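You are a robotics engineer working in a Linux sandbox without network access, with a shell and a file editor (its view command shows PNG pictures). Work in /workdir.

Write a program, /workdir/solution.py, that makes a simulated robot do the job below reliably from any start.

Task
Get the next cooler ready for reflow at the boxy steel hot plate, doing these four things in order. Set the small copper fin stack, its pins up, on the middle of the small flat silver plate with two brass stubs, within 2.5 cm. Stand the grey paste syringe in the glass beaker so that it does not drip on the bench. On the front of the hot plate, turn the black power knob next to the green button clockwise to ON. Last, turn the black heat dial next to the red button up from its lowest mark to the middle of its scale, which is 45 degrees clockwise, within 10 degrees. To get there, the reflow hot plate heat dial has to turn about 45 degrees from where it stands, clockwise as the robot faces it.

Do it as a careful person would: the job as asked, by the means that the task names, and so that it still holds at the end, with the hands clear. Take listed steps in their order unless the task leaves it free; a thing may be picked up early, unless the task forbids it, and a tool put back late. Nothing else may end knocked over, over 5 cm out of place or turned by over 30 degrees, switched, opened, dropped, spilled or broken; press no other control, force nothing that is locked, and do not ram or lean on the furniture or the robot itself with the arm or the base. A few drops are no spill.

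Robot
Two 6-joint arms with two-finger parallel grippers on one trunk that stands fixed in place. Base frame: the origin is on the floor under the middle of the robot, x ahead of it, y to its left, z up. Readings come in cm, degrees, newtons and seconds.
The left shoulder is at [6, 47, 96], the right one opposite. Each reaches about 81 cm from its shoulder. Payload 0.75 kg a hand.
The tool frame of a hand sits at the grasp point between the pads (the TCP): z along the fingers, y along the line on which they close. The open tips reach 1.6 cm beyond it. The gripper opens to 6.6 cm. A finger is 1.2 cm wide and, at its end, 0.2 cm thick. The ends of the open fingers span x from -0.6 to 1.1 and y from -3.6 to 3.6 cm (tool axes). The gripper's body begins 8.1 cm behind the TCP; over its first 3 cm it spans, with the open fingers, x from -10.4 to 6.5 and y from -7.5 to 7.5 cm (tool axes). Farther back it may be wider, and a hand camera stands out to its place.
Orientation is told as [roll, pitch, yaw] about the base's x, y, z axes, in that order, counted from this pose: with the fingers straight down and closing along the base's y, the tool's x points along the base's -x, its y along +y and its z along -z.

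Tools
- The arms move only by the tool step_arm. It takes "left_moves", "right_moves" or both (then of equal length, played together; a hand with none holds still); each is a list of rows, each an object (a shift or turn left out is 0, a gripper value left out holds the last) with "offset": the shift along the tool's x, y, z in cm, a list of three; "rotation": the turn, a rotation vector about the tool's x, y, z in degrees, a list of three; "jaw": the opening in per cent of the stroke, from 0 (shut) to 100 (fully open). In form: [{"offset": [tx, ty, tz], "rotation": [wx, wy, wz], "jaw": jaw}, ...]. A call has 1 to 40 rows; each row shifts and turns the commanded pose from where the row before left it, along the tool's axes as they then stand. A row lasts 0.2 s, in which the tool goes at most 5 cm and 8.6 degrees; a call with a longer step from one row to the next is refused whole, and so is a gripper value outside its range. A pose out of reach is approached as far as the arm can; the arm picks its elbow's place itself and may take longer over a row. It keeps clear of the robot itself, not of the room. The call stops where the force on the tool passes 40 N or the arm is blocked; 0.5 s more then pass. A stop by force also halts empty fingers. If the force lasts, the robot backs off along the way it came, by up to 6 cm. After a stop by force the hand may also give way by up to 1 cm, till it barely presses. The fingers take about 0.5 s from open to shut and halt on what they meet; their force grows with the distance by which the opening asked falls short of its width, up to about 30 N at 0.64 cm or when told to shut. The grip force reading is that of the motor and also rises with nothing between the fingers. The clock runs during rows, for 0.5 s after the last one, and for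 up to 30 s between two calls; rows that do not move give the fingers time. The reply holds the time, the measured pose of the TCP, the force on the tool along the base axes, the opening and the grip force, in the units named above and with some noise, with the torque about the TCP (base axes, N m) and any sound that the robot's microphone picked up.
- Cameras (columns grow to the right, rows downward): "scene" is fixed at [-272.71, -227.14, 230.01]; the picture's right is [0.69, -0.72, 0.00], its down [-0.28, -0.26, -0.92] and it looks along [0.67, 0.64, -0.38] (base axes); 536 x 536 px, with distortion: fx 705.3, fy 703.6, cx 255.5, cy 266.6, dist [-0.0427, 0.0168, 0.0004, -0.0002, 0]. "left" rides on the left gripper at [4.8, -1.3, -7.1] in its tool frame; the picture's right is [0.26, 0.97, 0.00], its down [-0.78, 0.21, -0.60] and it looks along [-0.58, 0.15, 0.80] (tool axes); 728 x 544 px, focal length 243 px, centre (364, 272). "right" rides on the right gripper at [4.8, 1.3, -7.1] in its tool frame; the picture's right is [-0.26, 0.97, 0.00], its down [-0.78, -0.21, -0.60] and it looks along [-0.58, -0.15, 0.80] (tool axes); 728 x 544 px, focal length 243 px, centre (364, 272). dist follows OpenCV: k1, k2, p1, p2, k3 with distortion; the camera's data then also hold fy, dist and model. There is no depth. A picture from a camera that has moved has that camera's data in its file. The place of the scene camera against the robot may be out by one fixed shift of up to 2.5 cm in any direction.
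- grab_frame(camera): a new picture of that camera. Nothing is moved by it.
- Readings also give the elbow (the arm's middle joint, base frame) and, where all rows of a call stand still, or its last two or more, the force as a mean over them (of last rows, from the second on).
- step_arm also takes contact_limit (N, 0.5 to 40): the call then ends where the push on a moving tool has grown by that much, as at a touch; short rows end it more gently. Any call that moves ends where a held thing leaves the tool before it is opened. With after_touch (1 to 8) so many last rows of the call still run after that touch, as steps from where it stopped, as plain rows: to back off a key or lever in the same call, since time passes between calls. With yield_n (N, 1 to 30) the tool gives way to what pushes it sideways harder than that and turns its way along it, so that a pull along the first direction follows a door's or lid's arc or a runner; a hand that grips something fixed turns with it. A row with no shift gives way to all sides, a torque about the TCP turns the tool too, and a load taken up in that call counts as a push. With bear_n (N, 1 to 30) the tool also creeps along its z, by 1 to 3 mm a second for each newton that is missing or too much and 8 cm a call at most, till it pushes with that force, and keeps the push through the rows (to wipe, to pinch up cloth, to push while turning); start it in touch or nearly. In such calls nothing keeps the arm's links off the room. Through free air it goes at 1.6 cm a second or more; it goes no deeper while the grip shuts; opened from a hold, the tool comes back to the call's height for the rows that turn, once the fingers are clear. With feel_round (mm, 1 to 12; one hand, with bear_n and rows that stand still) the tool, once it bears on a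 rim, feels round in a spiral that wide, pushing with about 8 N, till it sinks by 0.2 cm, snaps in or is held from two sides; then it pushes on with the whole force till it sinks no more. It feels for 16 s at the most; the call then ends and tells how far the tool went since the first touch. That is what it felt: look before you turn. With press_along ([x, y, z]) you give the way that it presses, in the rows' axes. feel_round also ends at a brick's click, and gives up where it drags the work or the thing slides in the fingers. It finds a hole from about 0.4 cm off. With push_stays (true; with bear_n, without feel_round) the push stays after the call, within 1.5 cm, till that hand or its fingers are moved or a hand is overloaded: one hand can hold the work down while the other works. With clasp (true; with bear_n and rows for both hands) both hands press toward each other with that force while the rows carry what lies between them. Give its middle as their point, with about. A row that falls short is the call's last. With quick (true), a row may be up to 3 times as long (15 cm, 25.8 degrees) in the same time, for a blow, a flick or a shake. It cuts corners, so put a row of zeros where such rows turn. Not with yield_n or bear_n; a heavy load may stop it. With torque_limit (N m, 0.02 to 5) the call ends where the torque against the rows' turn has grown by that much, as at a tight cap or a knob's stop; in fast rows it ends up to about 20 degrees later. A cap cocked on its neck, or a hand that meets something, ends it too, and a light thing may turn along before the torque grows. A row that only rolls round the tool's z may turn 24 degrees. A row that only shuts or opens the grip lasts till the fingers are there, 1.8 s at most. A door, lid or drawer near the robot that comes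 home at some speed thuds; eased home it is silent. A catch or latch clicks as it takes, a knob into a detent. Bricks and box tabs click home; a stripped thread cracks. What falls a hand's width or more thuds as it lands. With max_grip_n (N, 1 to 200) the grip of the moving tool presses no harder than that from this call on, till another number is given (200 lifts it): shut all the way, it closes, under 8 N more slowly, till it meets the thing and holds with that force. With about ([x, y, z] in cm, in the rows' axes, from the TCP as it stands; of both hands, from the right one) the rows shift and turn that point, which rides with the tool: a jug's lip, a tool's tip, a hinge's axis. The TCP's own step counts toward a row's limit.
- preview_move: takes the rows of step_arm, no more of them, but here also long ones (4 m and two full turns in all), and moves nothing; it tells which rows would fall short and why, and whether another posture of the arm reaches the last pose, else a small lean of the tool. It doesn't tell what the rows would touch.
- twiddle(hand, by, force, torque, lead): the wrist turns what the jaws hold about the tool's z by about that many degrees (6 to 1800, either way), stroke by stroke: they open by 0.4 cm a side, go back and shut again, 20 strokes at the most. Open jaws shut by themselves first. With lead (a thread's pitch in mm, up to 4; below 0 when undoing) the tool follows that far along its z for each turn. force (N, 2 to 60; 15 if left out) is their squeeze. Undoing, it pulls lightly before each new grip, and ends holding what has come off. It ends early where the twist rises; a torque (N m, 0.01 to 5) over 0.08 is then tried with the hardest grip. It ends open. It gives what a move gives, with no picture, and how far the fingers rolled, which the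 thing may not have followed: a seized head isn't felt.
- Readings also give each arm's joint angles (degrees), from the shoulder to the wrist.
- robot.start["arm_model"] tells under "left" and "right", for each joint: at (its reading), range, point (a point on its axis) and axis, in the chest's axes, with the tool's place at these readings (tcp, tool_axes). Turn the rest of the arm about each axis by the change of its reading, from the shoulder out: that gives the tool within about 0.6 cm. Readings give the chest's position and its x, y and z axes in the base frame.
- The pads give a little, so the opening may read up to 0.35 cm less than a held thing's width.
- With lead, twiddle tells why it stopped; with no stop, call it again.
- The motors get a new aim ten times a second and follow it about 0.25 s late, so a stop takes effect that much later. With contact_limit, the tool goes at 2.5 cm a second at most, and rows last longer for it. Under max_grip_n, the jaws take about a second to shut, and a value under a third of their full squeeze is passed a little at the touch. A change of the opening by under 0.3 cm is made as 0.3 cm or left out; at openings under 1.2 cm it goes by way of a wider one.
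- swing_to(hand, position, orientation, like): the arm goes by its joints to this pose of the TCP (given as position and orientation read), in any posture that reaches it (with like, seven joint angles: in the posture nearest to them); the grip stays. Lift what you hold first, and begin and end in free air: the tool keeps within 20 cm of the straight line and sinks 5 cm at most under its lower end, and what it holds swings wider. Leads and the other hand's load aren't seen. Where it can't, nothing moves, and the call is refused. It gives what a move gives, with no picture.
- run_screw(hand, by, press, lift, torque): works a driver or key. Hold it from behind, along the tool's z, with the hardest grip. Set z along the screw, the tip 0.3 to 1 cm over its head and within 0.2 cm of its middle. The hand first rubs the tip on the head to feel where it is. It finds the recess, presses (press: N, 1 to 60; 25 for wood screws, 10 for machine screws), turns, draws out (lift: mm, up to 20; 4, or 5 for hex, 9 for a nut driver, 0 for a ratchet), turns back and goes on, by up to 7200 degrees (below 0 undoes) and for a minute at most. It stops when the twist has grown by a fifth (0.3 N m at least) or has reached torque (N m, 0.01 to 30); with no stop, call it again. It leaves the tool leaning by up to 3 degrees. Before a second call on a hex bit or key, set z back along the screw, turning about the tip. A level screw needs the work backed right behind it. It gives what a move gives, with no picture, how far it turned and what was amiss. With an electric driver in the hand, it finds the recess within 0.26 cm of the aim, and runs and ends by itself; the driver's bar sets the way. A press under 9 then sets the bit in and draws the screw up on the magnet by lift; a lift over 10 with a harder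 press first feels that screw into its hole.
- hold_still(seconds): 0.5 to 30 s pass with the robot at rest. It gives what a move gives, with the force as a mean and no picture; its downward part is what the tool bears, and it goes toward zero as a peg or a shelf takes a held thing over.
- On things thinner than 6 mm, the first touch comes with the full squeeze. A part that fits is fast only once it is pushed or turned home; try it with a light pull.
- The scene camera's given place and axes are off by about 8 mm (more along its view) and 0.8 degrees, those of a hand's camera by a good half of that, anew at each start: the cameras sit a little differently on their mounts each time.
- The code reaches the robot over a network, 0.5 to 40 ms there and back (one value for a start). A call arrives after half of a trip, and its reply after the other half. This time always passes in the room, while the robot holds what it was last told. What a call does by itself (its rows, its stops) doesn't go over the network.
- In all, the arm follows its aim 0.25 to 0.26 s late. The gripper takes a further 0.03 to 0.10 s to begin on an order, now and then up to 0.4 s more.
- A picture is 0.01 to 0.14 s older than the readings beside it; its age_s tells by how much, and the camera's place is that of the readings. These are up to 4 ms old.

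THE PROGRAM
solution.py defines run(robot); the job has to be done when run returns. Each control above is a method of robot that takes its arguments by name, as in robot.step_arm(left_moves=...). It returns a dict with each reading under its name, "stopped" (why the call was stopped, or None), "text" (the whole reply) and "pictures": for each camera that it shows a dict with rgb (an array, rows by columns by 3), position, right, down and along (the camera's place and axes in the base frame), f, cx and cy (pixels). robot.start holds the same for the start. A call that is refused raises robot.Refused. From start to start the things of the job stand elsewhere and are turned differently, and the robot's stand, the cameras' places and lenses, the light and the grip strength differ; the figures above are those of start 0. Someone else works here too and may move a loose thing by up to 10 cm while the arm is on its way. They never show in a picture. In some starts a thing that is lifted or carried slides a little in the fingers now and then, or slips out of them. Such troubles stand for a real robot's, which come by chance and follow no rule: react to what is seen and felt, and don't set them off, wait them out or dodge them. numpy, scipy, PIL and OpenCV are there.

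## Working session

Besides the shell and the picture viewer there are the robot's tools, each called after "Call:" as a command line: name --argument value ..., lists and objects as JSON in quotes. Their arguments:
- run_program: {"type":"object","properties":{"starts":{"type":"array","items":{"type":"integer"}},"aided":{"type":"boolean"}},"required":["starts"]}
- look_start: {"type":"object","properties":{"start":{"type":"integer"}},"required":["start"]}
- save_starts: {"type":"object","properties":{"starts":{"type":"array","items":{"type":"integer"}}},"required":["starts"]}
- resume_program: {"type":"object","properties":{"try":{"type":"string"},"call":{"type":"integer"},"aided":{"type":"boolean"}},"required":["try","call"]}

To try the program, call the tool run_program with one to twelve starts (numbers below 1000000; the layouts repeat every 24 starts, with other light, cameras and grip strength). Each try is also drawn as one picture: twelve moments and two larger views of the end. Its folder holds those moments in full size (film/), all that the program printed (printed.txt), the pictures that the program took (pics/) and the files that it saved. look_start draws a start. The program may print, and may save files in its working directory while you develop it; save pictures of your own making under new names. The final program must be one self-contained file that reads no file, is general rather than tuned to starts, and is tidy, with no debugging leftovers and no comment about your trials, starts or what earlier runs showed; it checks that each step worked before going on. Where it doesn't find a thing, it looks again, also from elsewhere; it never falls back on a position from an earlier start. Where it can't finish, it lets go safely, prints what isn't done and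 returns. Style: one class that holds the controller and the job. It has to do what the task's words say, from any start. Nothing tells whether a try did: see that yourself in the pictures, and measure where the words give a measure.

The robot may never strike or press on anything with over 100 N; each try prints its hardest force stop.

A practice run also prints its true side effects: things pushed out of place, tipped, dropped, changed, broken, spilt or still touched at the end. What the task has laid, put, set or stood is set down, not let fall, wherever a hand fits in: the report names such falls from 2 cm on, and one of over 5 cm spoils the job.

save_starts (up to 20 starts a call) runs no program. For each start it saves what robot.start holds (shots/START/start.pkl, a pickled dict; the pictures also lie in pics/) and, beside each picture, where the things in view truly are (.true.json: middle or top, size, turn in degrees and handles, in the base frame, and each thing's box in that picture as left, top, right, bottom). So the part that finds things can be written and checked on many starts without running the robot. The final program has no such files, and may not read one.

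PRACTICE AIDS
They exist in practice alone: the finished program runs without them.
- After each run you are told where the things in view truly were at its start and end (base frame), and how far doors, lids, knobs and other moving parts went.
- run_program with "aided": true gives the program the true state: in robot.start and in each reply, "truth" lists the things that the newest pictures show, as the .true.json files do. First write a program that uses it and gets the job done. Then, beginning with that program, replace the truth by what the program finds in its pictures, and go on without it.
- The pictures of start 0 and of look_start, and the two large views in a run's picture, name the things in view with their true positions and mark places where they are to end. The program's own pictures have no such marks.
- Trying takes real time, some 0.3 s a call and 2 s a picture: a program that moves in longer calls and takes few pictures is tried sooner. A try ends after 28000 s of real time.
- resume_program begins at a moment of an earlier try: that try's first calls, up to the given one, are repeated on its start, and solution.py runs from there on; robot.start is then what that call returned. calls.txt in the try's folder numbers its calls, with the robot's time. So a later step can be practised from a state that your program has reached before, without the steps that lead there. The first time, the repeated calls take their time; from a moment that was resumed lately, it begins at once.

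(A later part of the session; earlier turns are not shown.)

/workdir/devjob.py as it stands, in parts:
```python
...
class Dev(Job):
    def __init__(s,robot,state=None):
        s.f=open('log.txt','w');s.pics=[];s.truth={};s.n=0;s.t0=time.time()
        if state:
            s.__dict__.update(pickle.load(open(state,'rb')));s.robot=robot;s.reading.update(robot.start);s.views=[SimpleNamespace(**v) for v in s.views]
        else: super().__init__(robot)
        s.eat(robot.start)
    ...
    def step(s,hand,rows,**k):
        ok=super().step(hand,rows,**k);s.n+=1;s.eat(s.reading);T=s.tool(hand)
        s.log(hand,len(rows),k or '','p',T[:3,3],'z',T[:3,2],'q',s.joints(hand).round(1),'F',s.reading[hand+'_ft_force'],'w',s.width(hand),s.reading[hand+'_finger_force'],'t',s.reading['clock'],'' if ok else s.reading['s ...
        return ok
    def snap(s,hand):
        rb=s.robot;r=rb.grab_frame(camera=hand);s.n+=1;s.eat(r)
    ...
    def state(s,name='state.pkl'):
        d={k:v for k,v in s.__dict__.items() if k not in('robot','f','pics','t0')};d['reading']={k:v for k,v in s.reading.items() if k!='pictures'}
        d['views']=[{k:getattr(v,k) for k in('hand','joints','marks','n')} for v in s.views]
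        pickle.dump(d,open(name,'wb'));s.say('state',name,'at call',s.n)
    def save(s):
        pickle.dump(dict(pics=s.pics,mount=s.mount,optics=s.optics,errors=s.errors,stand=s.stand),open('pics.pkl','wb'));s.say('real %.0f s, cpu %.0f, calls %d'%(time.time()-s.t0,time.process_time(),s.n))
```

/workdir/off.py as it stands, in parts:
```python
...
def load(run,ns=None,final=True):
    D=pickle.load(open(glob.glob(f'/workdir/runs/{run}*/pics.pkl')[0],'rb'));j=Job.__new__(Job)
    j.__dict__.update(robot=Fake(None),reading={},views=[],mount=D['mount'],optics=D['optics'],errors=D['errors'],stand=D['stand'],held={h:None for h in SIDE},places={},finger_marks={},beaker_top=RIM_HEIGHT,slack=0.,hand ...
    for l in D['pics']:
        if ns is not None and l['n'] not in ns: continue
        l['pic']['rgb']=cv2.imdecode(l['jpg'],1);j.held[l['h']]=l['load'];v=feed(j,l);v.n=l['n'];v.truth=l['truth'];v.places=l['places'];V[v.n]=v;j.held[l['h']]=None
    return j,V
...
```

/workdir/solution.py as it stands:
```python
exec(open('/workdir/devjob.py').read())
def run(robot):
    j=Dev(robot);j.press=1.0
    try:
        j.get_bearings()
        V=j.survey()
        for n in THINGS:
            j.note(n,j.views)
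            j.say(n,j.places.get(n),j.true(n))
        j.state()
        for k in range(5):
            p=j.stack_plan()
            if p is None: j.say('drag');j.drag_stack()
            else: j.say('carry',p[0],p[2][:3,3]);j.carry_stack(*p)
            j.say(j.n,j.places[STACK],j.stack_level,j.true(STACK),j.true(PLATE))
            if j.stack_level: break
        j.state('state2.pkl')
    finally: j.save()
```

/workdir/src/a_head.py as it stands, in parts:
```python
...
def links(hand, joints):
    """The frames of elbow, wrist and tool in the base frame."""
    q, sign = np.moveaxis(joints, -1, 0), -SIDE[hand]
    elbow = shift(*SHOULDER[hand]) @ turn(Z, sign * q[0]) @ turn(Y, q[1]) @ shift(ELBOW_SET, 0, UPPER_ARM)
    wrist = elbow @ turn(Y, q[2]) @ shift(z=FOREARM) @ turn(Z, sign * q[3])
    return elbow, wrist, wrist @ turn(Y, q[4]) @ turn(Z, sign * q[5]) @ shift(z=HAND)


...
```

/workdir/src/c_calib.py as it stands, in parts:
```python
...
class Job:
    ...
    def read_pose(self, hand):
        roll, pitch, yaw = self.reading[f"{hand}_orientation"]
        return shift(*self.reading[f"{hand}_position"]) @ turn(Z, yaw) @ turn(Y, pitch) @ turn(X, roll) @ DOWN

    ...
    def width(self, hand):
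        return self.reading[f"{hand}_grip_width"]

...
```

```bash
cd /workdir; awk '$1>=46' runs/010_start14/log.txt | cut -c1-190 | grep -v route | sed 's/  */ /g'
```

```text
46 snap left
46 find fin stack [5, 8, 11, 14, 17, 20, 24, 27, 30, 33, 36, 39, 42, 46] [ -6.2 -7.79 110.22] true [ -6.1 -7.9 -69. ] [0.8, 0.21, 0.16, 0.42, 0.36]
46 ## fin stack [ -6.2 -7.79 110.22] [ -6.1 -7.9 -69. ]
46 find cold plate [5, 8, 11, 14, 17, 20, 24, 27, 30, 33, 36, 39, 42, 46] [-17.27 19.36 48.91] true [ -17.22 19.39 -130. ] [0.9, 0.15, 0.15, 0.31, 0.18]
46 ## cold plate [-17.27 19.36 48.91] [ -17.22 19.39 -130. ]
46 find syringe [5, 8, 11, 14, 17, 20, 24, 27, 30, 33, 36, 39, 42, 46] [-21.42 3.95 302.86] true [-21.4 3.9 -57. ] [0.9, 0.58, 0.2, 0.17, 0.45]
46 ## syringe [-21.42 3.95 302.86] [-21.4 3.9 -57. ]
46 find beaker [5, 8, 11, 14, 17, 20, 24, 27, 30, 33, 36, 39, 42, 46] [-22.83 -10.72 -3.61] true [ -22.6 -10.7 -156. ] [0.79, 0.33, 0.11, 0.11, 0.21]
46 ## beaker [-22.83 -10.72 -3.61] [ -22.6 -10.7 -156. ]
46 ## state state.pkl at call 46
46 ## drag
47 left 10 p [-30.22 51.45 32.22] z [-0.04 -0.06 -1. ] q [ -0.4 -23.1 91.8 0.3 111.3 -0.7] F [1.8, 0.1, -8.7] w 6.6 0.1 t 90.3 S [ -6.1 -7.9 -69. ]
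48 right 21 p [-8.82 -5.92 8.3 ] z [ 0.45 -0.28 -0.85] q [ 51.2 42.2 55.6 -35.4 80.7 56.1] F [-6.3, -8.5, 0.1] w 6.6 0.1 t 95.7 S [ -6.1 -7.9 -69. ]
49 right 1 p [-8.76 -5.82 8.32] z [ 0.45 -0.27 -0.85] q [ 51.2 42.2 55.6 -35.5 80.4 56.3] F [-2.3, -1.9, 3.2] w 6.6 0.1 t 96.4 S [ -6.1 -7.9 -69. ]
50 snap right
50 find fin stack [50] [ -6.19 -7.93 110.48] true [ -6.1 -7.9 -69. ] [0.95, 0.25, 0.19, 0.17, 0.14, 0.95]
51 right 2 p [-8.77 -5.85 8.12] z [ 0.45 -0.28 -0.85] q [ 51.4 42.4 55.3 -35.7 80.6 56.3] F [-7.8, -11.3, -0.5] w 0.0 25.6 t 100.2 S [ -6.1 -7.9 -69. ]
52 right 2 p [-8.14 -6.3 7.42] z [ 0.46 -0.27 -0.85] q [ 50.5 42.3 57. -35.8 78.2 56.7] F [4.1, 6.0, 5.3] w 0.0 26.1 t 101.1 S [ -6.1 -7.9 -69. ]
53 right 3 p [-7.52 -6.83 4.87] z [ 0.44 -0.29 -0.85] q [ 49.7 45. 56.7 -35.9 77.4 56.3] F [-16.1, -18.2, -1.1] w 0.0 25.5 t 102.3 S [ -6.1 -7.9 -69. ]
54 right 2 p [-7.5 -6.82 4.93] z [ 0.44 -0.29 -0.85] q [ 49.6 45. 56.6 -35.8 77.4 56.2] F [13.9, 16.1, -4.0] w 0.0 25.7 t 103.2 S [ -6.1 -7.9 -69. ]
55 right 2 p [-7.49 -6.82 4.84] z [ 0.44 -0.29 -0.85] q [ 49.7 45. 56.8 -35.9 77.2 56.3] F [-6.0, -7.9, -2.6] w 0.0 26.2 t 104.1 S [ -6.1 -7.9 -69. ]
56 right 3 p [-8.15 -6.59 5.74] z [ 0.42 -0.31 -0.85] q [ 50.3 45. 54.9 -35.4 80.4 55.2] F [-2.8, -4.7, -7.8] w 0.0 25.8 t 105.3 S [ -6.1 -7.9 -69. ]
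57 right 2 p [-8.08 -6.27 7.17] z [ 0.44 -0.29 -0.85] q [ 50.5 43.8 54.6 -35.5 80.3 55.2] F [14.1, 16.5, -0.8] w 0.0 25.7 t 106.4 S [ -6.1 -7.9 -69. ]
58 right 3 p [-8.95 -5.99 9.07] z [ 0.44 -0.29 -0.85] q [ 51.4 42.5 53.3 -35.4 83.3 54.6] F [0.1, -0.8, -7.9] w 0.0 25.5 t 107.5 S [ -6.1 -7.9 -69. ]
59 right 2 p [-9. -5.95 9.43] z [ 0.44 -0.29 -0.85] q [ 51.4 42.5 52.6 -35.1 84. 54. ] F [2.3, 4.5, -4.7] w 6.6 0.0 t 108.9 S [ -6.1 -7.9 -69. ]
60 right 1 p [-9. -5.94 9.46] z [ 0.44 -0.29 -0.85] q [ 51.4 42.5 52.5 -35.1 84.1 53.9] F [3.2, 4.7, -4.8] w 6.6 0.1 t 109.6 S [ -6.1 -7.9 -69. ]
61 snap right
61 find fin stack [61] [ -6.2 -7.89 110.42] true [ -6.1 -7.9 -69. ] [0.95, 0.16, 0.2, 0.16, 0.12, 0.95]
61 ## 61 [ -6.2 -7.89 110.42] 0.0 [ -6.1 -7.9 -69. ] [ -17.22 19.39 -130. ]
61 ## drag
62 right 1 p [-8.94 -5.72 9.2 ] z [ 0.46 -0.26 -0.85] q [ 51.5 40.7 56.4 -35.5 79.9 56.8] F [16.8, 21.8, 1.4] w 6.6 0.0 t 119.2 S [ -6.1 -7.9 -69. ]
63 right 1 p [-8.93 -5.73 9.19] z [ 0.46 -0.26 -0.85] q [ 51.5 40.7 56.5 -35.5 79.7 56.8] F [16.4, 21.7, 1.2] w 6.6 0.1 t 119.9 S [ -6.1 -7.9 -69. ]
64 snap right
64 find fin stack [64] [ -6.25 -7.84 110.34] true [ -6.1 -7.9 -69. ] [0.95, 0.18, 0.12, 0.14, 0.11, 0.95]
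65 right 2 p [-8.89 -5.82 9.21] z [ 0.47 -0.26 -0.85] q [ 51.4 40.4 57.1 -35.8 79.3 57.1] F [17.1, 21.1, 0.8] w 0.0 23.4 t 124.0 S [ -6.1 -7.9 -69. ]
66 right 3 p [-8.33 -6.13 8.49] z [ 0.47 -0.26 -0.85] q [ 50.7 41. 57.3 -35.9 78.3 57.2] F [0.1, 1.1, 5.2] w 0.0 23.0 t 125.2 S [ -6.1 -7.9 -69. ]
67 right 1 p [-7.85 -6.53 7.56] z [ 0.46 -0.26 -0.85] q [ 50.1 41.9 57.4 -35.8 77.6 56.9] F [-0.9, -0.1, 3.8] w 0.0 23.7 t 125.9 S [ -6.1 -7.9 -69. ]
68 right 1 p [-7.4 -6.85 6.44] z [ 0.46 -0.26 -0.85] q [ 49.4 42.4 58.5 -35.8 75.8 57. ] F [2.4, 3.4, 5.6] w 0.0 23.9 t 126.6 S [ -6.1 -7.9 -69. ]
69 right 1 p [-6.72 -7.24 5.75] z [ 0.46 -0.26 -0.85] q [ 48.7 43.3 58.4 -36.2 74.8 57. ] F [-4.5, -4.2, 2.6] w 0.0 23.3 t 127.4 S [ -6.1 -7.9 -69. ]
70 right 1 p [-6.18 -7.53 4.81] z [ 0.46 -0.27 -0.85] q [ 48.1 44.5 57.9 -36.1 74.3 56.7] F [-16.4, -16.4, -0.5] w 0.0 22.9 t 128.1 S [ -6.1 -7.9 -69. ]
71 right 5 p [-5.81 -7.23 3.99] z [ 0.48 -0.26 -0.84] q [ 48.2 45.4 58.2 -37.2 72.4 58.1] F [9.2, 12.2, 14.5] w 0.0 23.5 t 129.7 S [ -6. -7.9 -69. ]
72 right 4 p [-6.57 -6.75 4.01] z [ 0.48 -0.27 -0.84] q [ 49.3 45.3 58.5 -37.8 73.2 59.2] F [-9.5, -17.1, 6.4] w 0.0 23.8 t 131.0 S [ -6.7 -7.4 -69. ]
73 right 5 p [-8.12 -4.74 4.01] z [ 0.48 -0.26 -0.83] q [ 51.9 46.1 56.9 -37.8 74.8 61.2] F [-7.4, -14.2, 8.1] w 0.0 23.1 t 132.5 S [ -8.2 -5.5 -69. ]
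74 right 4 p [-9.5 -3.47 4. ] z [ 0.47 -0.26 -0.84] q [ 53.6 46.7 55.8 -37.1 76.5 62.3] F [-8.3, -18.0, 6.9] w 0.0 23.5 t 133.9 S [ -9.5 -4.3 -69. ]
75 right 3 p [-10.83 -2.3 4. ] z [ 0.47 -0.26 -0.84] q [ 55.5 47. 55.1 -37. 77.7 63.5] F [-8.8, -19.5, 6.5] w 0.0 23.5 t 135.0 S [-10.8 -3.1 -69. ]
76 right 2 p [-10.8 -2.23 4.02] z [ 0.48 -0.26 -0.84] q [ 55.5 47. 55. -37. 77.6 63.5] F [-8.9, -12.6, 2.9] w 0.0 22.9 t 135.9 S [-10.8 -3.1 -69. ]
77 right 5 p [-11.3 -1.83 6.21] z [ 0.48 -0.26 -0.84] q [ 56.1 45.9 52.9 -36.7 80.6 62.2] F [2.2, 3.0, -7.2] w 0.0 23.5 t 137.5 S [-10.8 -3.1 -69. ]
78 right 3 p [-12.26 -1.29 8.6 ] z [ 0.48 -0.26 -0.84] q [ 57.3 44.8 50.3 -36.4 84.3 60.9] F [0.7, -0.2, -6.6] w 0.0 23.5 t 138.6 S [-10.8 -3.1 -69. ]
79 right 2 p [-12.34 -1.18 8.78] z [ 0.48 -0.26 -0.84] q [ 57.4 44.7 50.3 -36.4 84.3 60.9] F [8.5, 12.2, -3.9] w 6.58 0.1 t 139.9 S [-10.8 -3.1 -69. ]
80 right 1 p [-12.34 -1.19 8.81] z [ 0.48 -0.26 -0.84] q [ 57.4 44.7 50.2 -36.5 84.4 61. ] F [7.1, 11.2, -2.9] w 6.58 0.1 t 140.7 S [-10.8 -3.1 -69. ]
81 snap right
81 find fin stack [81] [-10.87 -3.03 111. ] true [-10.8 -3.1 -69. ] [0.91, 0.19, 0.12, 0.18, 0.04, 0.91]
81 ## 81 [-10.87 -3.03 111. ] 0.0 [-10.8 -3.1 -69. ] [ -17.22 19.39 -130. ]
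81 ## carry left [-17.27 19.36 1.4 ]
82 right 21 p [-30.33 -41.9 32.74] z [ 0.06 0.08 -1. ] q [ -2.7 -23.3 90.7 1.6 111.1 -2.2] F [9.4, 0.6, 8.9] w 6.58 0.0 t 151.1 S [-10.8 -3.1 -69. ]
83 left 24 p [-11.85 1.16 6.31] z [ 0.19 -0.5 -0.85] q [ 50.5 42.7 59. 10.3 46. -23.6] F [-15.2, 19.3, -0.8] w 6.6 0.1 t 157.2 S [-10.8 -3.1 -69. ]
84 left 1 p [-11.82 1.08 6.27] z [ 0.19 -0.5 -0.84] q [ 50.5 42.9 58.9 10.3 45.9 -23.7] F [-14.4, 18.9, -1.3] w 6.6 0.1 t 158.0 S [-10.8 -3.1 -69. ]
85 snap left
85 find fin stack [85] [-10.65 -3.08 110.81] true [-10.8 -3.1 -69. ] [0.17, 0.17, 0.07, 0.21, 0.06, 0.95]
86 left 3 p [-11.63 0.36 3.49] z [ 0.18 -0.49 -0.85] q [ 50.7 46.8 56.7 10.9 45.2 -24.2] F [-15.0, 18.2, 1.3] w 6.6 0.1 t 162.0 S [-10.8 -3.1 -69. ]
87 left 3 p [-11.78 0.29 3.6 ] z [ 0.18 -0.48 -0.86] q [ 51. 46.8 56.4 9.7 45.6 -23. ] F [18.0, -22.0, -2.9] w 6.6 0.0 t 163.1 S [-10.8 -3.1 -69. ]
88 left 2 p [-11.72 0.21 3.76] z [ 0.19 -0.49 -0.85] q [ 51.1 46.7 56.3 9.7 45.4 -23. ] F [-3.3, 6.1, 1.0] w 6.6 0.1 t 164.1 S [-10.8 -3.1 -69. ]
89 left 2 p [-11.71 0.19 3.77] z [ 0.19 -0.49 -0.85] q [ 51.1 46.7 56.4 9.7 45.3 -23. ] F [-3.2, 5.6, 0.9] w 6.6 0.0 t 165.0 S [-10.8 -3.1 -69. ]
90 left 2 p [-12. 0.78 3.01] z [ 0.18 -0.47 -0.86] q [ 51. 46.4 57.9 9.6 45.3 -23.1] F [19.0, -23.4, -3.5] w 6.6 0.0 t 165.9 S [-10.8 -3.1 -69. ]
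91 left 2 p [-11.89 1.02 5.07] z [ 0.18 -0.48 -0.86] q [ 50.6 44.4 58.1 10. 46.4 -23.6] F [10.9, -14.9, -6.2] w 6.6 0.0 t 166.9 S [-10.8 -3.1 -69. ]
92 left 2 p [-12.37 1.67 6.44] z [ 0.19 -0.49 -0.85] q [ 50.6 41.3 61.2 10.1 45.8 -23.6] F [19.3, -22.9, -0.1] w 6.6 0.0 t 167.8 S [-10.8 -3.1 -69. ]
93 left 2 p [-12.49 2.45 7.95] z [ 0.19 -0.49 -0.85] q [ 50.1 38.7 63. 10.3 46.3 -23.9] F [16.9, -21.5, -1.7] w 6.6 0.1 t 168.7 S [-10.8 -3.1 -69. ]
94 left 2 p [-12.73 3.26 9.15] z [ 0.19 -0.49 -0.85] q [ 49.7 36.5 64.5 10.3 47.4 -24.1] F [16.6, -21.0, -0.8] w 6.6 0.1 t 169.7 S [-10.8 -3.1 -69. ]
95 left 1 p [-12.75 3.28 9.15] z [ 0.19 -0.49 -0.85] q [ 49.7 36.5 64.6 10.3 47.3 -24.1] F [15.7, -19.9, -1.4] w 6.6 0.1 t 170.4 S [-10.8 -3.1 -69. ]
96 snap left
96 find fin stack [96] [-10.77 -3.13 110.23] true [-10.8 -3.1 -69. ] [0.91, 0.13, 0.16, 0.27, 0.49, 0.93]
96 ## 96 [-10.77 -3.13 110.23] 0.0 [-10.8 -3.1 -69. ] [ -17.22 19.39 -130. ]
96 ## carry left [-17.27 19.36 1.4 ]
97 left 2 p [-12.05 1.07 7.34] z [ 0.19 -0.52 -0.84] q [ 50.4 41.9 59. 11.2 46.1 -24.4] F [-16.0, 19.4, -0.6] w 6.6 0.0 t 176.4 S [-10.8 -3.1 -69. ]
98 left 1 p [-12.09 1. 7.42] z [ 0.19 -0.52 -0.83] q [ 50.4 41.9 58.9 11.5 46.1 -24.7] F [-16.8, 19.4, -1.8] w 6.6 0.1 t 177.2 S [-10.8 -3.1 -69. ]
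99 snap left
99 find fin stack [99] [-10.8 -3.12 110.78] true [-10.8 -3.1 -69. ] [0.14, 0.14, 0.05, 0.09, 0.05, 0.95]
100 left 1 p [-11.88 0.52 6.53] z [ 0.19 -0.52 -0.83] q [ 50.5 43.8 57.2 11.5 46.1 -24.8] F [-16.7, 20.3, -1.5] w 6.6 0.1 t 179.2 S [-10.8 -3.1 -69. ]
101 left 1 p [-11.93 -0.27 5.68] z [ 0.2 -0.52 -0.83] q [ 51.2 45.3 56.1 10.7 45. -23.5] F [-16.3, 20.9, 0.5] w 6.6 0.0 t 179.9 S [-10.8 -3.1 -69. ]
102 left 1 p [-11.42 -0.97 4.97] z [ 0.2 -0.52 -0.83] q [ 51.2 47.8 53. 10.8 45.2 -23.5] F [-18.0, 22.4, -2.2] w 6.6 0.0 t 180.7 S [-10.8 -3.1 -69. ]
103 left 2 p [-11.44 -1.44 3.77] z [ 0.19 -0.52 -0.83] q [ 51.5 49.9 51.1 10.9 45.6 -23. ] F [-19.0, 24.5, -1.3] w 6.6 0.1 t 181.6 S [-10.8 -3.1 -69. ]
104 left 1 p [-11.34 -2. 2.77] z [ 0.19 -0.52 -0.83] q [ 51.8 52. 49. 10.4 45.6 -22.5] F [-18.0, 21.6, 2.1] w 6.6 0.0 t 182.4 S [-10.8 -3.1 -69. ]
105 left 1 p [-11. -2.49 2.01] z [ 0.19 -0.52 -0.83] q [ 51.9 54. 46.7 10.4 45.6 -22.5] F [-19.7, 25.7, 0.3] w 6.6 0.0 t 183.1 S [-10.8 -3.1 -69. ]
106 left 1 p [-10.98 -2.7 2.55] z [ 0.2 -0.52 -0.83] q [ 52.1 54.3 45. 9.4 46.8 -21.1] F [-14.9, 21.9, -0.4] w 6.6 0.0 t 183.9 S [-10.8 -3.1 -69. ]
107 left 2 p [-11.11 -2.72 2.53] z [ 0.19 -0.52 -0.83] q [ 52.1 54.3 45.1 9.9 47. -21.6] F [-21.7, 27.0, 0.4] w 4.93 32.8 t 185.1 S [-11. -3.2 -69. ]
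108 left 4 p [-11.14 -2.65 3. ] z [ 0.19 -0.51 -0.84] q [ 52.2 54.3 43.9 9.2 48.7 -20.7] F [-4.0, 6.4, -9.0] w 4.93 33.3 t 186.4 S [-11. -3.1 -69. ]
109 left 1 p [-11.14 -2.71 3.31] z [ 0.19 -0.51 -0.84] q [ 52.2 54.1 43.7 9.2 48.8 -20.6] F [13.3, -18.0, -6.9] w 4.93 33.3 t 187.2 S [-11. -3.1 -69. ]
110 left 2 p [-11.14 -2.83 4.77] z [ 0.19 -0.51 -0.84] q [ 52.2 53.7 41.7 9. 51. -20.3] F [0.1, 1.9, -10.8] w 4.93 32.9 t 188.1 S [-11. -3.2 -69. ]
111 left 2 p [-11.26 -2.75 6.31] z [ 0.19 -0.52 -0.83] q [ 52.2 52.7 40.7 9. 53. -20.4] F [-1.6, 0.3, -9.8] w 4.93 32.8 t 189.0 S [-11.1 -3.2 -70. ]
112 left 1 p [-11.26 -2.75 6.36] z [ 0.19 -0.52 -0.83] q [ 52.2 52.6 40.8 9.1 52.8 -20.4] F [0.7, -2.4, -9.5] w 4.93 32.8 t 189.8 S [-11.1 -3.1 -70. ]
113 snap left
114 left 25 p [-22.65 25.67 6.95] z [-0.36 -0.45 -0.82] q [ 27.5 15.8 104.8 32.4 69.6 -118. ] F [2.0, -1.4, 5.4] w 4.93 32.6 t 196.5 S [ -23. 25.3 -131. ]
115 left 1 p [-22.63 25.68 6.87] z [-0.36 -0.45 -0.82] q [ 27.5 15.9 104.9 32.4 69.4 -118. ] F [3.5, 0.1, 6.1] w 4.93 33.2 t 197.2 S [ -23. 25.4 -131. ]
116 snap left
116 find cold plate [116] [-17.11 19.37 49.66] true [ -17.22 19.39 -130. ] [0.86, 0.15, 0.44, 0.15, 0.08, 0.65]
117 left 6 p [-16.84 19.95 6.57] z [-0.36 -0.43 -0.83] q [ 30.8 29.5 82.9 31.2 74.7 -108.6] F [-16.3, 10.5, -2.6] w 4.93 32.9 t 200.5 S [ -17.2 19.6 -130. ]
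118 left 1 p [-16.89 19.83 5.65] z [-0.37 -0.42 -0.83] q [ 31.1 30.6 82.8 30.7 74.3 -108.8] F [-9.7, 6.3, 1.7] w 4.93 33.1 t 201.3 S [ -17.2 19.5 -130. ]
119 left 1 p [-16.52 19.81 4.7 ] z [-0.36 -0.43 -0.83] q [ 31. 31.6 83. 30.9 72.8 -110.3] F [3.4, -2.0, 5.1] w 4.93 32.8 t 202.0 S [ -16.9 19.5 -131. ]
120 left 1 p [-16.65 19.84 4.54] z [-0.36 -0.43 -0.83] q [ 31. 31.6 83.4 31. 72.6 -110.1] F [3.4, -1.4, 3.0] w 4.93 32.6 t 202.7 S [ -17. 19.5 -130. ]
121 left 2 p [-16.73 19.86 4.06] z [-0.36 -0.43 -0.83] q [ 30.8 31.8 84.2 31.7 71.8 -110.5] F [3.1, -0.1, 13.4] w 4.93 32.8 t 203.7 S [ -17.1 19.5 -130. ]
122 left 1 p [-16.73 19.85 4.07] z [-0.36 -0.44 -0.82] q [ 30.8 31.8 84.3 31.8 71.7 -110.6] F [3.3, -0.2, 13.1] w 4.93 33.1 t 204.4 S [ -17.1 19.5 -130. ]
123 snap left
124 left 1 p [-16.73 19.84 4.07] z [-0.36 -0.44 -0.82] q [ 30.8 31.9 84.2 31.9 71.8 -110.5] F [2.0, -0.1, 7.5] w 4.93 32.5 t 205.3 S [ -17.1 19.5 -130. ]
125 left 2 p [-16.75 19.86 3.97] z [-0.36 -0.43 -0.82] q [ 30.8 32. 84.2 31.8 71.9 -110.4] F [0.6, -0.2, 4.5] w 6.6 0.1 t 206.2 S [ -17.1 19.5 -130. ]
126 left 3 p [-16.39 20.6 4.81] z [-0.38 -0.43 -0.82] q [ 29.8 31.8 82.8 31.4 74.7 -110.1] F [5.8, -2.6, -6.2] w 6.6 0.0 t 207.4 S [ -17.1 19.5 -130. ]
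127 left 2 p [-15.64 21.37 6.54] z [-0.37 -0.44 -0.82] q [ 28.5 30.4 81.6 30.9 76.5 -109.6] F [-1.0, -0.8, -9.7] w 6.6 0.0 t 208.4 S [ -17.1 19.5 -130. ]
128 left 2 p [-15.08 21.91 7.66] z [-0.37 -0.43 -0.82] q [ 27.7 30.3 79.5 30.4 79. -109.2] F [-2.7, -0.2, -9.2] w 6.6 0.0 t 209.3 S [ -17.1 19.5 -130. ]
129 left 2 p [-14.47 22.48 9.08] z [-0.37 -0.44 -0.82] q [ 26.8 29.8 77.5 30.1 81.3 -108.4] F [-2.1, -0.8, -9.6] w 6.6 0.0 t 210.3 S [ -17.1 19.5 -130. ]
130 left 1 p [-14.42 22.5 9.15] z [-0.36 -0.43 -0.82] q [ 26.8 29.8 77.3 30. 81.5 -108.2] F [-1.2, 0.1, -9.8] w 6.6 0.0 t 211.0 S [ -17.1 19.5 -130. ]
131 snap left
131 find fin stack [131] [-17.06 19.45 50.68] true [ -17.1 19.5 -130. ] [0.16, 0.18, 0.12, 0.08, 0.23, 0.86]
131 ## 131 [-17.06 19.45 50.68] 1.4 [ -17.1 19.5 -130. ] [ -17.22 19.39 -130. ]
131 ## state state2.pkl at call 131
131 ## real 230 s, cpu 64, calls 131
```

```bash
cd /workdir; python3 - <<'E'
s=open('/workdir/devjob.py').read()
s=s.replace("s.f=open('log.txt','w');","s.f=open('log.txt','w');s.steps=[];")
s=s.replace("        return ok\n","        s.steps.append(dict(n=s.n,h=hand,rows=rows,k=k,pose=s.read_pose(hand),F=s.reading[hand+'_ft_force'],T=s.reading[hand+'_torque'],w=s.width(hand),play=s.play[hand].copy(),ok=ok,held=s.held[hand] is not None))\n        return ok\n")
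s=s.replace("not in('robot','f','pics','t0')","not in('robot','f','pics','t0','steps')")
s=s.replace("pickle.dump(dict(pics=s.pics,","pickle.dump(s.steps,open('steps.pkl','wb'));pickle.dump(dict(pics=s.pics,")
open('/workdir/devjob.py','w').write(s)
E
ls runs/009_start5 runs/010_start14; head -c 1500 runs/010_start14/calls.txt; cat runs/009_start5/solution.py
```

```text
runs/009_start5:
L.pkl
calls.txt
film
film.png
log.txt
pics
printed.txt
solution.py

runs/010_start14:
calls.txt
film
film.png
log.txt
pics
pics.pkl
printed.txt
solution.py
state.pkl
state2.pkl
1 4.0 s step_arm
2 6.2 s step_arm
3 8.7 s step_arm
4 9.4 s step_arm
5 9.5 s grab_frame
6 12.4 s step_arm
7 13.1 s step_arm
8 13.2 s grab_frame
9 16.2 s step_arm
10 17.0 s step_arm
11 17.0 s grab_frame
12 20.8 s step_arm
13 21.5 s step_arm
14 21.6 s grab_frame
15 23.9 s step_arm
16 24.6 s step_arm
17 24.7 s grab_frame
18 26.9 s step_arm
19 27.6 s step_arm
20 27.6 s grab_frame
21 34.3 s step_arm
22 38.0 s step_arm
23 38.8 s step_arm
24 38.8 s grab_frame
25 42.0 s step_arm
26 42.7 s step_arm
27 42.7 s grab_frame
28 44.7 s step_arm
29 45.5 s step_arm
30 45.5 s grab_frame
31 50.0 s step_arm
32 50.7 s step_arm
33 50.7 s grab_frame
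34 52.7 s step_arm
35 53.5 s step_arm
36 53.5 s grab_frame
37 58.7 s step_arm
38 59.5 s step_arm
39 59.5 s grab_frame
40 62.9 s step_arm
41 63.6 s step_arm
42 63.7 s grab_frame
43 70.0 s step_arm
44 72.8 s step_arm
45 73.6 s step_arm
46 73.6 s grab_frame
47 90.3 s step_arm
48 95.7 s step_arm
49 96.4 s step_arm
50 96.4 s grab_frame
51 100.2 s step_arm
52 101.1 s step_arm
53 102.3 s step_arm
54 103.2 s step_arm
55 104.1 s step_arm
56 105.3 s step_arm
57 106.4 s step_arm
58 107.5 s step_arm
59 108.9 s step_arm
60 109.6 s step_arm
61 109.7 s grab_frame
62 119.2 s step_arm
63 119.9 s step_arm
64 120.0 s grab_frame
65 124.0 s step_arm
66 125.2 s step_arm
67 125.9 s step_arm
68 126.6 s step_arm
69 127.4 s step_arm
70 128.1 s step_arm
71 129.7 s step_arm
72 131.0 s step_arm
73 132.5 s step_arm
74 133.9 s step_arm
75 135.0 s step_arm
76 135.9 s step_arm
77 137.5 sexec(open('/workdir/devjob.py').read())
def run(robot):
    j=Dev(robot);rng=np.random.default_rng(1);L=[];h='left'
    j.park('right')
    for k,(p,o) in enumerate((((44,-2,108),(-60,40)),((45,25,106),(-20,25)),((32,25,106),(-20,0)))):
        T=shift(*p)@pointing(*o);c=joints_for(h,T)
        rpy=Rotation.from_matrix((T@DOWN)[:3,:3]).as_euler('xyz',degrees=True)
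        t=j.reading['clock'];r=robot.swing_to(hand=h,position=list(map(float,p)),orientation=rpy.tolist(),like=np.insert(c,2,0).tolist());j.reading.update(r)
        print(k,c,j.joints(h)-c,r['clock']-t,r['text'][:200] if k==0 else '')
        c0=c.copy();d=np.zeros(6)
        for i in range(70):
            if i%3==0 or i>45: d=rng.normal(size=6)*[.3,.5,.5,.5,.5,.5]*rng.choice([.5,1,2])-(c-c0)*.15
            hop=unscrew(inv(links(h,c)[2])@links(h,c+d)[2]);n=1 if i%2 else 3
            P=links(h,np.linspace(c,c+d,n+1))[2]
            rows=[{"offset":x[:3].tolist(),"rotation":x[3:].tolist()} for x in map(unscrew,inv(P[:-1])@P[1:])]
            j.step(h,rows);c=c+d
            L.append(dict(k=k,n=n,c=c.copy(),q=j.joints(h),F=j.reading[h+'_ft_force'],M=j.reading[h+'_torque'],stop=j.reading['stopped']))
    pickle.dump(L,open('L.pkl','wb'))
```

```bash
cd /workdir; cat > tmp/t14.py <<'E'
exec(open('/workdir/off.py').read())
L=pickle.load(open('/workdir/runs/009_start5/L.pkl','rb'))
def torques(h,q,F,M):
    T=links(h,q)[2];D=links(h,q+np.eye(6)*.01)[2]
    v=(D[:,:3,3]-T[:3,3])/100/np.radians(.01);w=Rotation.from_matrix(D[:,:3,:3]@T[:3,:3].T).as_rotvec()/np.radians(.01)
    return -(v@F+w@M)
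for k in range(3):
    S=[l for l in L if l['k']==k]
    d=np.array([l['c']-l['q'] for l in S]);t=np.array([torques('left',l['q'],l['F'],l['M']) for l in S]);q=np.array([l['q'] for l in S])
    print('pose',k,q.mean(0))
    for i in range(6):
        A=np.c_[t[:,i],np.ones(len(t))];c=np.linalg.lstsq(A,d[:,i],rcond=None)[0]
        print('  j',i,'deg/Nm %.3f off %.2f resid %.3f  sd(d) %.2f  tau range %.2f %.2f'%(*c,np.std(A@c-d[:,i]),d[:,i].std(),t[:,i].min(),t[:,i].max()))
    if k==0:
        for a,b,c in list(zip(d[:,1],t[:,1],np.diff(q[:,1],prepend=q[0,1])))[:40]: print('     %.2f %.2f moved %.2f'%(a,b,c))
E
python3 tmp/t14.py
```

```text
pose 0 [ 50.39  30.12  54.62   7.54  56.71 -12.47]
  j 0 deg/Nm 0.122 off -0.03 resid 0.104  sd(d) 0.13  tau range -1.09 1.42
  j 1 deg/Nm 0.202 off -1.62 resid 0.693  sd(d) 0.80  tau range -4.55 3.30
  j 2 deg/Nm 0.015 off -0.03 resid 0.292  sd(d) 0.30  tau range -6.00 5.94
  j 3 deg/Nm 0.498 off 0.08 resid 0.211  sd(d) 0.23  tau range -0.41 0.41
  j 4 deg/Nm 0.056 off -0.36 resid 0.298  sd(d) 0.32  tau range -4.21 4.73
  j 5 deg/Nm 0.242 off -0.05 resid 0.246  sd(d) 0.25  tau range -0.12 0.11
     -0.50 0.94 moved 0.00
     -0.48 0.32 moved 0.18
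     -0.59 -0.31 moved 0.31
     -0.36 2.69 moved 0.04
     -0.36 3.07 moved 0.28
     -0.39 1.40 moved 0.30
     -0.95 -0.38 moved 0.11
     -1.40 -0.45 moved -0.01
     -1.84 -2.40 moved -0.02
     -1.94 1.80 moved 0.03
     -2.02 0.67 moved -0.00
     -2.06 -1.01 moved -0.04
     -2.27 -1.48 moved 0.03
     -2.40 -1.06 moved -0.05
     -2.46 0.04 moved -0.13
     -1.77 1.57 moved 0.07
     -1.02 2.11 moved 0.01
     -0.35 3.30 moved 0.09
     -1.79 -2.27 moved -0.02
     -2.65 -2.14 moved -0.61
     -2.77 -2.95 moved -1.33
     -2.61 -3.24 moved 0.01
     -2.31 -2.05 moved -0.13
     -2.19 0.93 moved 0.05
     -1.97 -1.04 moved -0.00
     -1.70 1.08 moved -0.04
     -1.49 1.00 moved 0.01
     -1.17 -0.27 moved -0.05
     -0.83 -2.66 moved -0.07
     -0.75 -1.24 moved 0.20
     -0.59 2.51 moved 0.08
     -0.54 -0.95 moved 0.19
     -0.58 0.54 moved 0.28
     -0.84 -2.42 moved 1.02
     -0.83 -1.00 moved 0.76
     -0.50 1.13 moved 0.44
     -1.08 -2.47 moved 0.13
     -1.49 -0.08 moved -0.03
     -1.99 -3.36 moved 0.07
     -2.17 -3.15 moved -0.12
pose 1 [31.74  1.84 91.34 -6.06 61.71 13.82]
  j 0 deg/Nm 0.187 off 0.01 resid 0.139  sd(d) 0.16  tau range -0.85 0.74
  j 1 deg/Nm 0.214 off -1.07 resid 0.587  sd(d) 0.67  tau range -3.44 2.42
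  j 2 deg/Nm 0.094 off -0.32 resid 0.197  sd(d) 0.33  tau range -4.83 4.69
  j 3 deg/Nm 0.435 off -0.04 resid 0.220  sd(d) 0.24  tau range -0.42 0.40
  j 4 deg/Nm 0.027 off -0.11 resid 0.227  sd(d) 0.23  tau range -3.07 3.03
  j 5 deg/Nm 1.743 off -0.06 resid 0.258  sd(d) 0.28  tau range -0.12 0.12
pose 2 [40.55 -3.24 92.84  0.04 89.82 20.16]
  j 0 deg/Nm 0.370 off 0.04 resid 0.107  sd(d) 0.16  tau range -0.60 0.60
  j 1 deg/Nm 0.148 off -0.86 resid 0.666  sd(d) 0.69  tau range -2.83 1.55
  j 2 deg/Nm 0.095 off -0.50 resid 0.172  sd(d) 0.35  tau range -4.50 4.82
  j 3 deg/Nm 0.365 off 0.04 resid 0.214  sd(d) 0.23  tau range -0.45 0.37
  j 4 deg/Nm 0.041 off 0.07 resid 0.198  sd(d) 0.21  tau range -2.91 3.47
  j 5 deg/Nm 4.919 off 0.09 resid 0.200  sd(d) 0.27  tau range -0.07 0.07
```

```bash
cd /workdir; cat > tmp/t14.py <<'E'
exec(open('/workdir/off.py').read())
L=pickle.load(open('/workdir/runs/009_start5/L.pkl','rb'))
def torques(h,q,F,M,fr):
    T=links(h,q)[fr];D=links(h,q+np.eye(6)*.01)[fr]
    v=(D[:,:3,3]-T[:3,3])/100/np.radians(.01)
    return -(v@F)
for k in range(3):
    S=[l for l in L if l['k']==k]
    d=np.array([l['c']-l['q'] for l in S]);q=np.array([l['q'] for l in S]);W=np.array([l['F']+l['M'] for l in S])
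    print('pose',k,q.mean(0))
    for i in range(6):
        A=np.c_[W,np.ones(len(W))];c=np.linalg.lstsq(A,d[:,i],rcond=None)[0]
        s='  j%d sd %.2f  full resid %.3f'%(i,d[:,i].std(),np.std(A@c-d[:,i]))
        if i<3:
          for fr in (1,2):
            t=np.array([torques('left',l['q'],l['F'],l['M'],fr) for l in S]);A=np.c_[t[:,i],np.ones(len(t))];c=np.linalg.lstsq(A,d[:,i],rcond=None)[0]
            s+='   fr%d deg/Nm %.3f off %.2f resid %.3f range %.2f %.2f'%(fr,*c,np.std(A@c-d[:,i]),t[:,i].min(),t[:,i].max())
        print(s)
E
python3 tmp/t14.py
```

```text
pose 0 [ 50.39  30.12  54.62   7.54  56.71 -12.47]
  j0 sd 0.13  full resid 0.097   fr1 deg/Nm 0.202 off -0.02 resid 0.097 range -0.79 1.03   fr2 deg/Nm 0.120 off -0.03 resid 0.104 range -1.18 1.43
  j1 sd 0.80  full resid 0.183   fr1 deg/Nm 0.370 off -1.40 resid 0.211 range -4.92 2.54   fr2 deg/Nm 0.181 off -1.64 resid 0.705 range -4.53 3.64
  j2 sd 0.30  full resid 0.267   fr1 deg/Nm 0.072 off -0.00 resid 0.284 range -2.16 1.82   fr2 deg/Nm 0.015 off -0.02 resid 0.292 range -6.24 6.30
  j3 sd 0.23  full resid 0.195
  j4 sd 0.32  full resid 0.241
  j5 sd 0.25  full resid 0.213
pose 1 [31.74  1.84 91.34 -6.06 61.71 13.82]
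  j0 sd 0.16  full resid 0.114   fr1 deg/Nm 0.288 off 0.00 resid 0.130 range -0.67 0.64   fr2 deg/Nm 0.200 off 0.01 resid 0.136 range -0.86 0.78
  j1 sd 0.67  full resid 0.131   fr1 deg/Nm 0.400 off -0.90 resid 0.139 range -3.88 2.13   fr2 deg/Nm 0.208 off -1.07 resid 0.591 range -3.44 2.52
  j2 sd 0.33  full resid 0.167   fr1 deg/Nm 0.194 off -0.29 resid 0.201 range -2.36 2.04   fr2 deg/Nm 0.092 off -0.32 resid 0.204 range -5.08 4.94
  j3 sd 0.24  full resid 0.190
  j4 sd 0.23  full resid 0.173
  j5 sd 0.28  full resid 0.218
pose 2 [40.55 -3.24 92.84  0.04 89.82 20.16]
  j0 sd 0.16  full resid 0.103   fr1 deg/Nm 0.390 off 0.05 resid 0.105 range -0.61 0.57   fr2 deg/Nm 0.379 off 0.04 resid 0.107 range -0.59 0.56
  j1 sd 0.69  full resid 0.159   fr1 deg/Nm 0.359 off -0.65 resid 0.173 range -3.45 2.13   fr2 deg/Nm 0.161 off -0.85 resid 0.657 range -3.18 1.69
  j2 sd 0.35  full resid 0.126   fr1 deg/Nm 0.207 off -0.43 resid 0.148 range -2.45 1.83   fr2 deg/Nm 0.095 off -0.50 resid 0.172 range -4.74 5.13
  j3 sd 0.23  full resid 0.142
  j4 sd 0.21  full resid 0.134
  j5 sd 0.27  full resid 0.200
```

```bash
cd /workdir; cat > tmp/t15.py <<'E'
exec(open('/workdir/off.py').read())
import re
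def tau(h,q,F):
    w=links(h,q)[1][:3,3];D=links(h,q+np.eye(6)[1]*.01)[1][:3,3]
    return -(D-w)@F/100/np.radians(.01)
for run in ('010_start5','010_start14','008_start8','008_start0'):
    last={};R=[]
    for l in open(f'/workdir/runs/{run}/log.txt'):
        m=re.match(r'(\d+) (left|right) (\d+) .*q \[(.*?)\] F \[(.*?)\] w (\S+)',l)
        if not m: continue
        h=m[2];q=np.array(m[4].split(),float);F=np.array(m[5].split(','),float);w=float(m[6])
        e,wr,T=links(h,q);r=lambda P:np.dot(P[:2,3]-SHOULDER[h][:2],wr[:2,3]-SHOULDER[h][:2])/norm(wr[:2,3]-SHOULDER[h][:2])
        if h in last and abs(q[1]-last[h][1])>.6: R.append((int(m[1]),h,int(m[3]),q[1]-last[h][1],r(e),r(wr),r(T),.37*tau(h,q,F),4<w<6))
        last[h]=q
    for h in SIDE:
      for s in (1,-1):
        print(run,h,s,' '.join(f"{'*' if x[8] else ''}{'L' if x[2]>6 else ''}{x[6]:.0f}:{x[7]:.1f}" for x in sorted(R,key=lambda x:x[6]) if x[1]==h and x[3]*s>0))
E
python3 tmp/t15.py
```

```text
010_start5 left 1 L36:0.7 L46:0.6 *L52:0.8 *53:1.1 *53:0.6 L53:0.7 L54:0.7 58:0.7 59:1.0 59:0.9 59:1.0 59:0.6 59:0.9 60:1.1 60:0.9 60:0.9 61:0.8 L63:1.0
010_start5 left -1 *L21:-1.0 L21:-0.8 L22:-0.8 L32:-0.6 L43:-0.9 L44:-0.9 50:-1.4 51:-1.3 51:-1.3 52:-1.4 *L56:-1.8 57:-1.5 58:-1.7 58:-1.6 59:-1.6 *61:-1.7
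010_start5 right 1 L45:0.7 L48:0.7 48:0.8 L49:0.8 L55:0.7 L62:1.0
010_start5 right -1 L22:-0.8 L22:-0.9 L22:-0.9 L36:-1.0 L39:-0.9 L41:-1.5
010_start14 left 1 L36:0.7 *46:0.4 *46:0.8 *47:0.8 L56:0.8 L57:0.7 59:0.7 L65:0.9 65:1.1 65:0.8 66:1.1 66:1.2 67:0.6 67:0.8 68:1.3 68:0.9
010_start14 left -1 L22:-1.0 L22:-1.0 L32:-0.8 *L38:0.7 46:-1.7 48:-1.2 L48:-1.1 63:-1.6 63:-1.7 64:-1.4 65:-2.0 *68:-2.0
010_start14 right 1 L42:0.5 L48:0.7 L49:0.8 50:0.7 L55:0.6 56:1.0 56:0.8 56:0.8 56:0.8 56:2.1 57:0.8 57:2.2 57:2.4
010_start14 right -1 L22:-0.9 L22:-0.7 39:-0.7 41:-1.2 L41:-1.1 55:-1.6 55:-1.3 56:-1.2 56:-1.4 56:-1.6
008_start8 left 1 L29:0.4 L46:0.8 L49:0.7 L49:0.8 L50:0.7 51:0.5 51:0.7 51:0.6 51:0.5 51:0.9 51:0.7 51:0.6 51:0.6 51:0.7 51:0.7
008_start8 left -1 L31:-0.6 L32:-0.6 L32:-0.6 L35:-0.6 L41:-1.2 L46:-1.4 L47:-1.2 50:-1.5 51:-1.4
008_start8 right 1 
008_start8 right -1 
008_start0 left 1 L50:0.9 L60:0.7 L67:0.8 L67:0.7
008_start0 left -1 L22:-0.9 L32:-0.8 58:-1.0 L58:-1.4
008_start0 right 1 L44:0.6 L50:0.6 L50:1.0 52:0.8 52:0.6
008_start0 right -1 L22:-0.9 L40:-0.9 L42:-1.4 L44:-1.5
```

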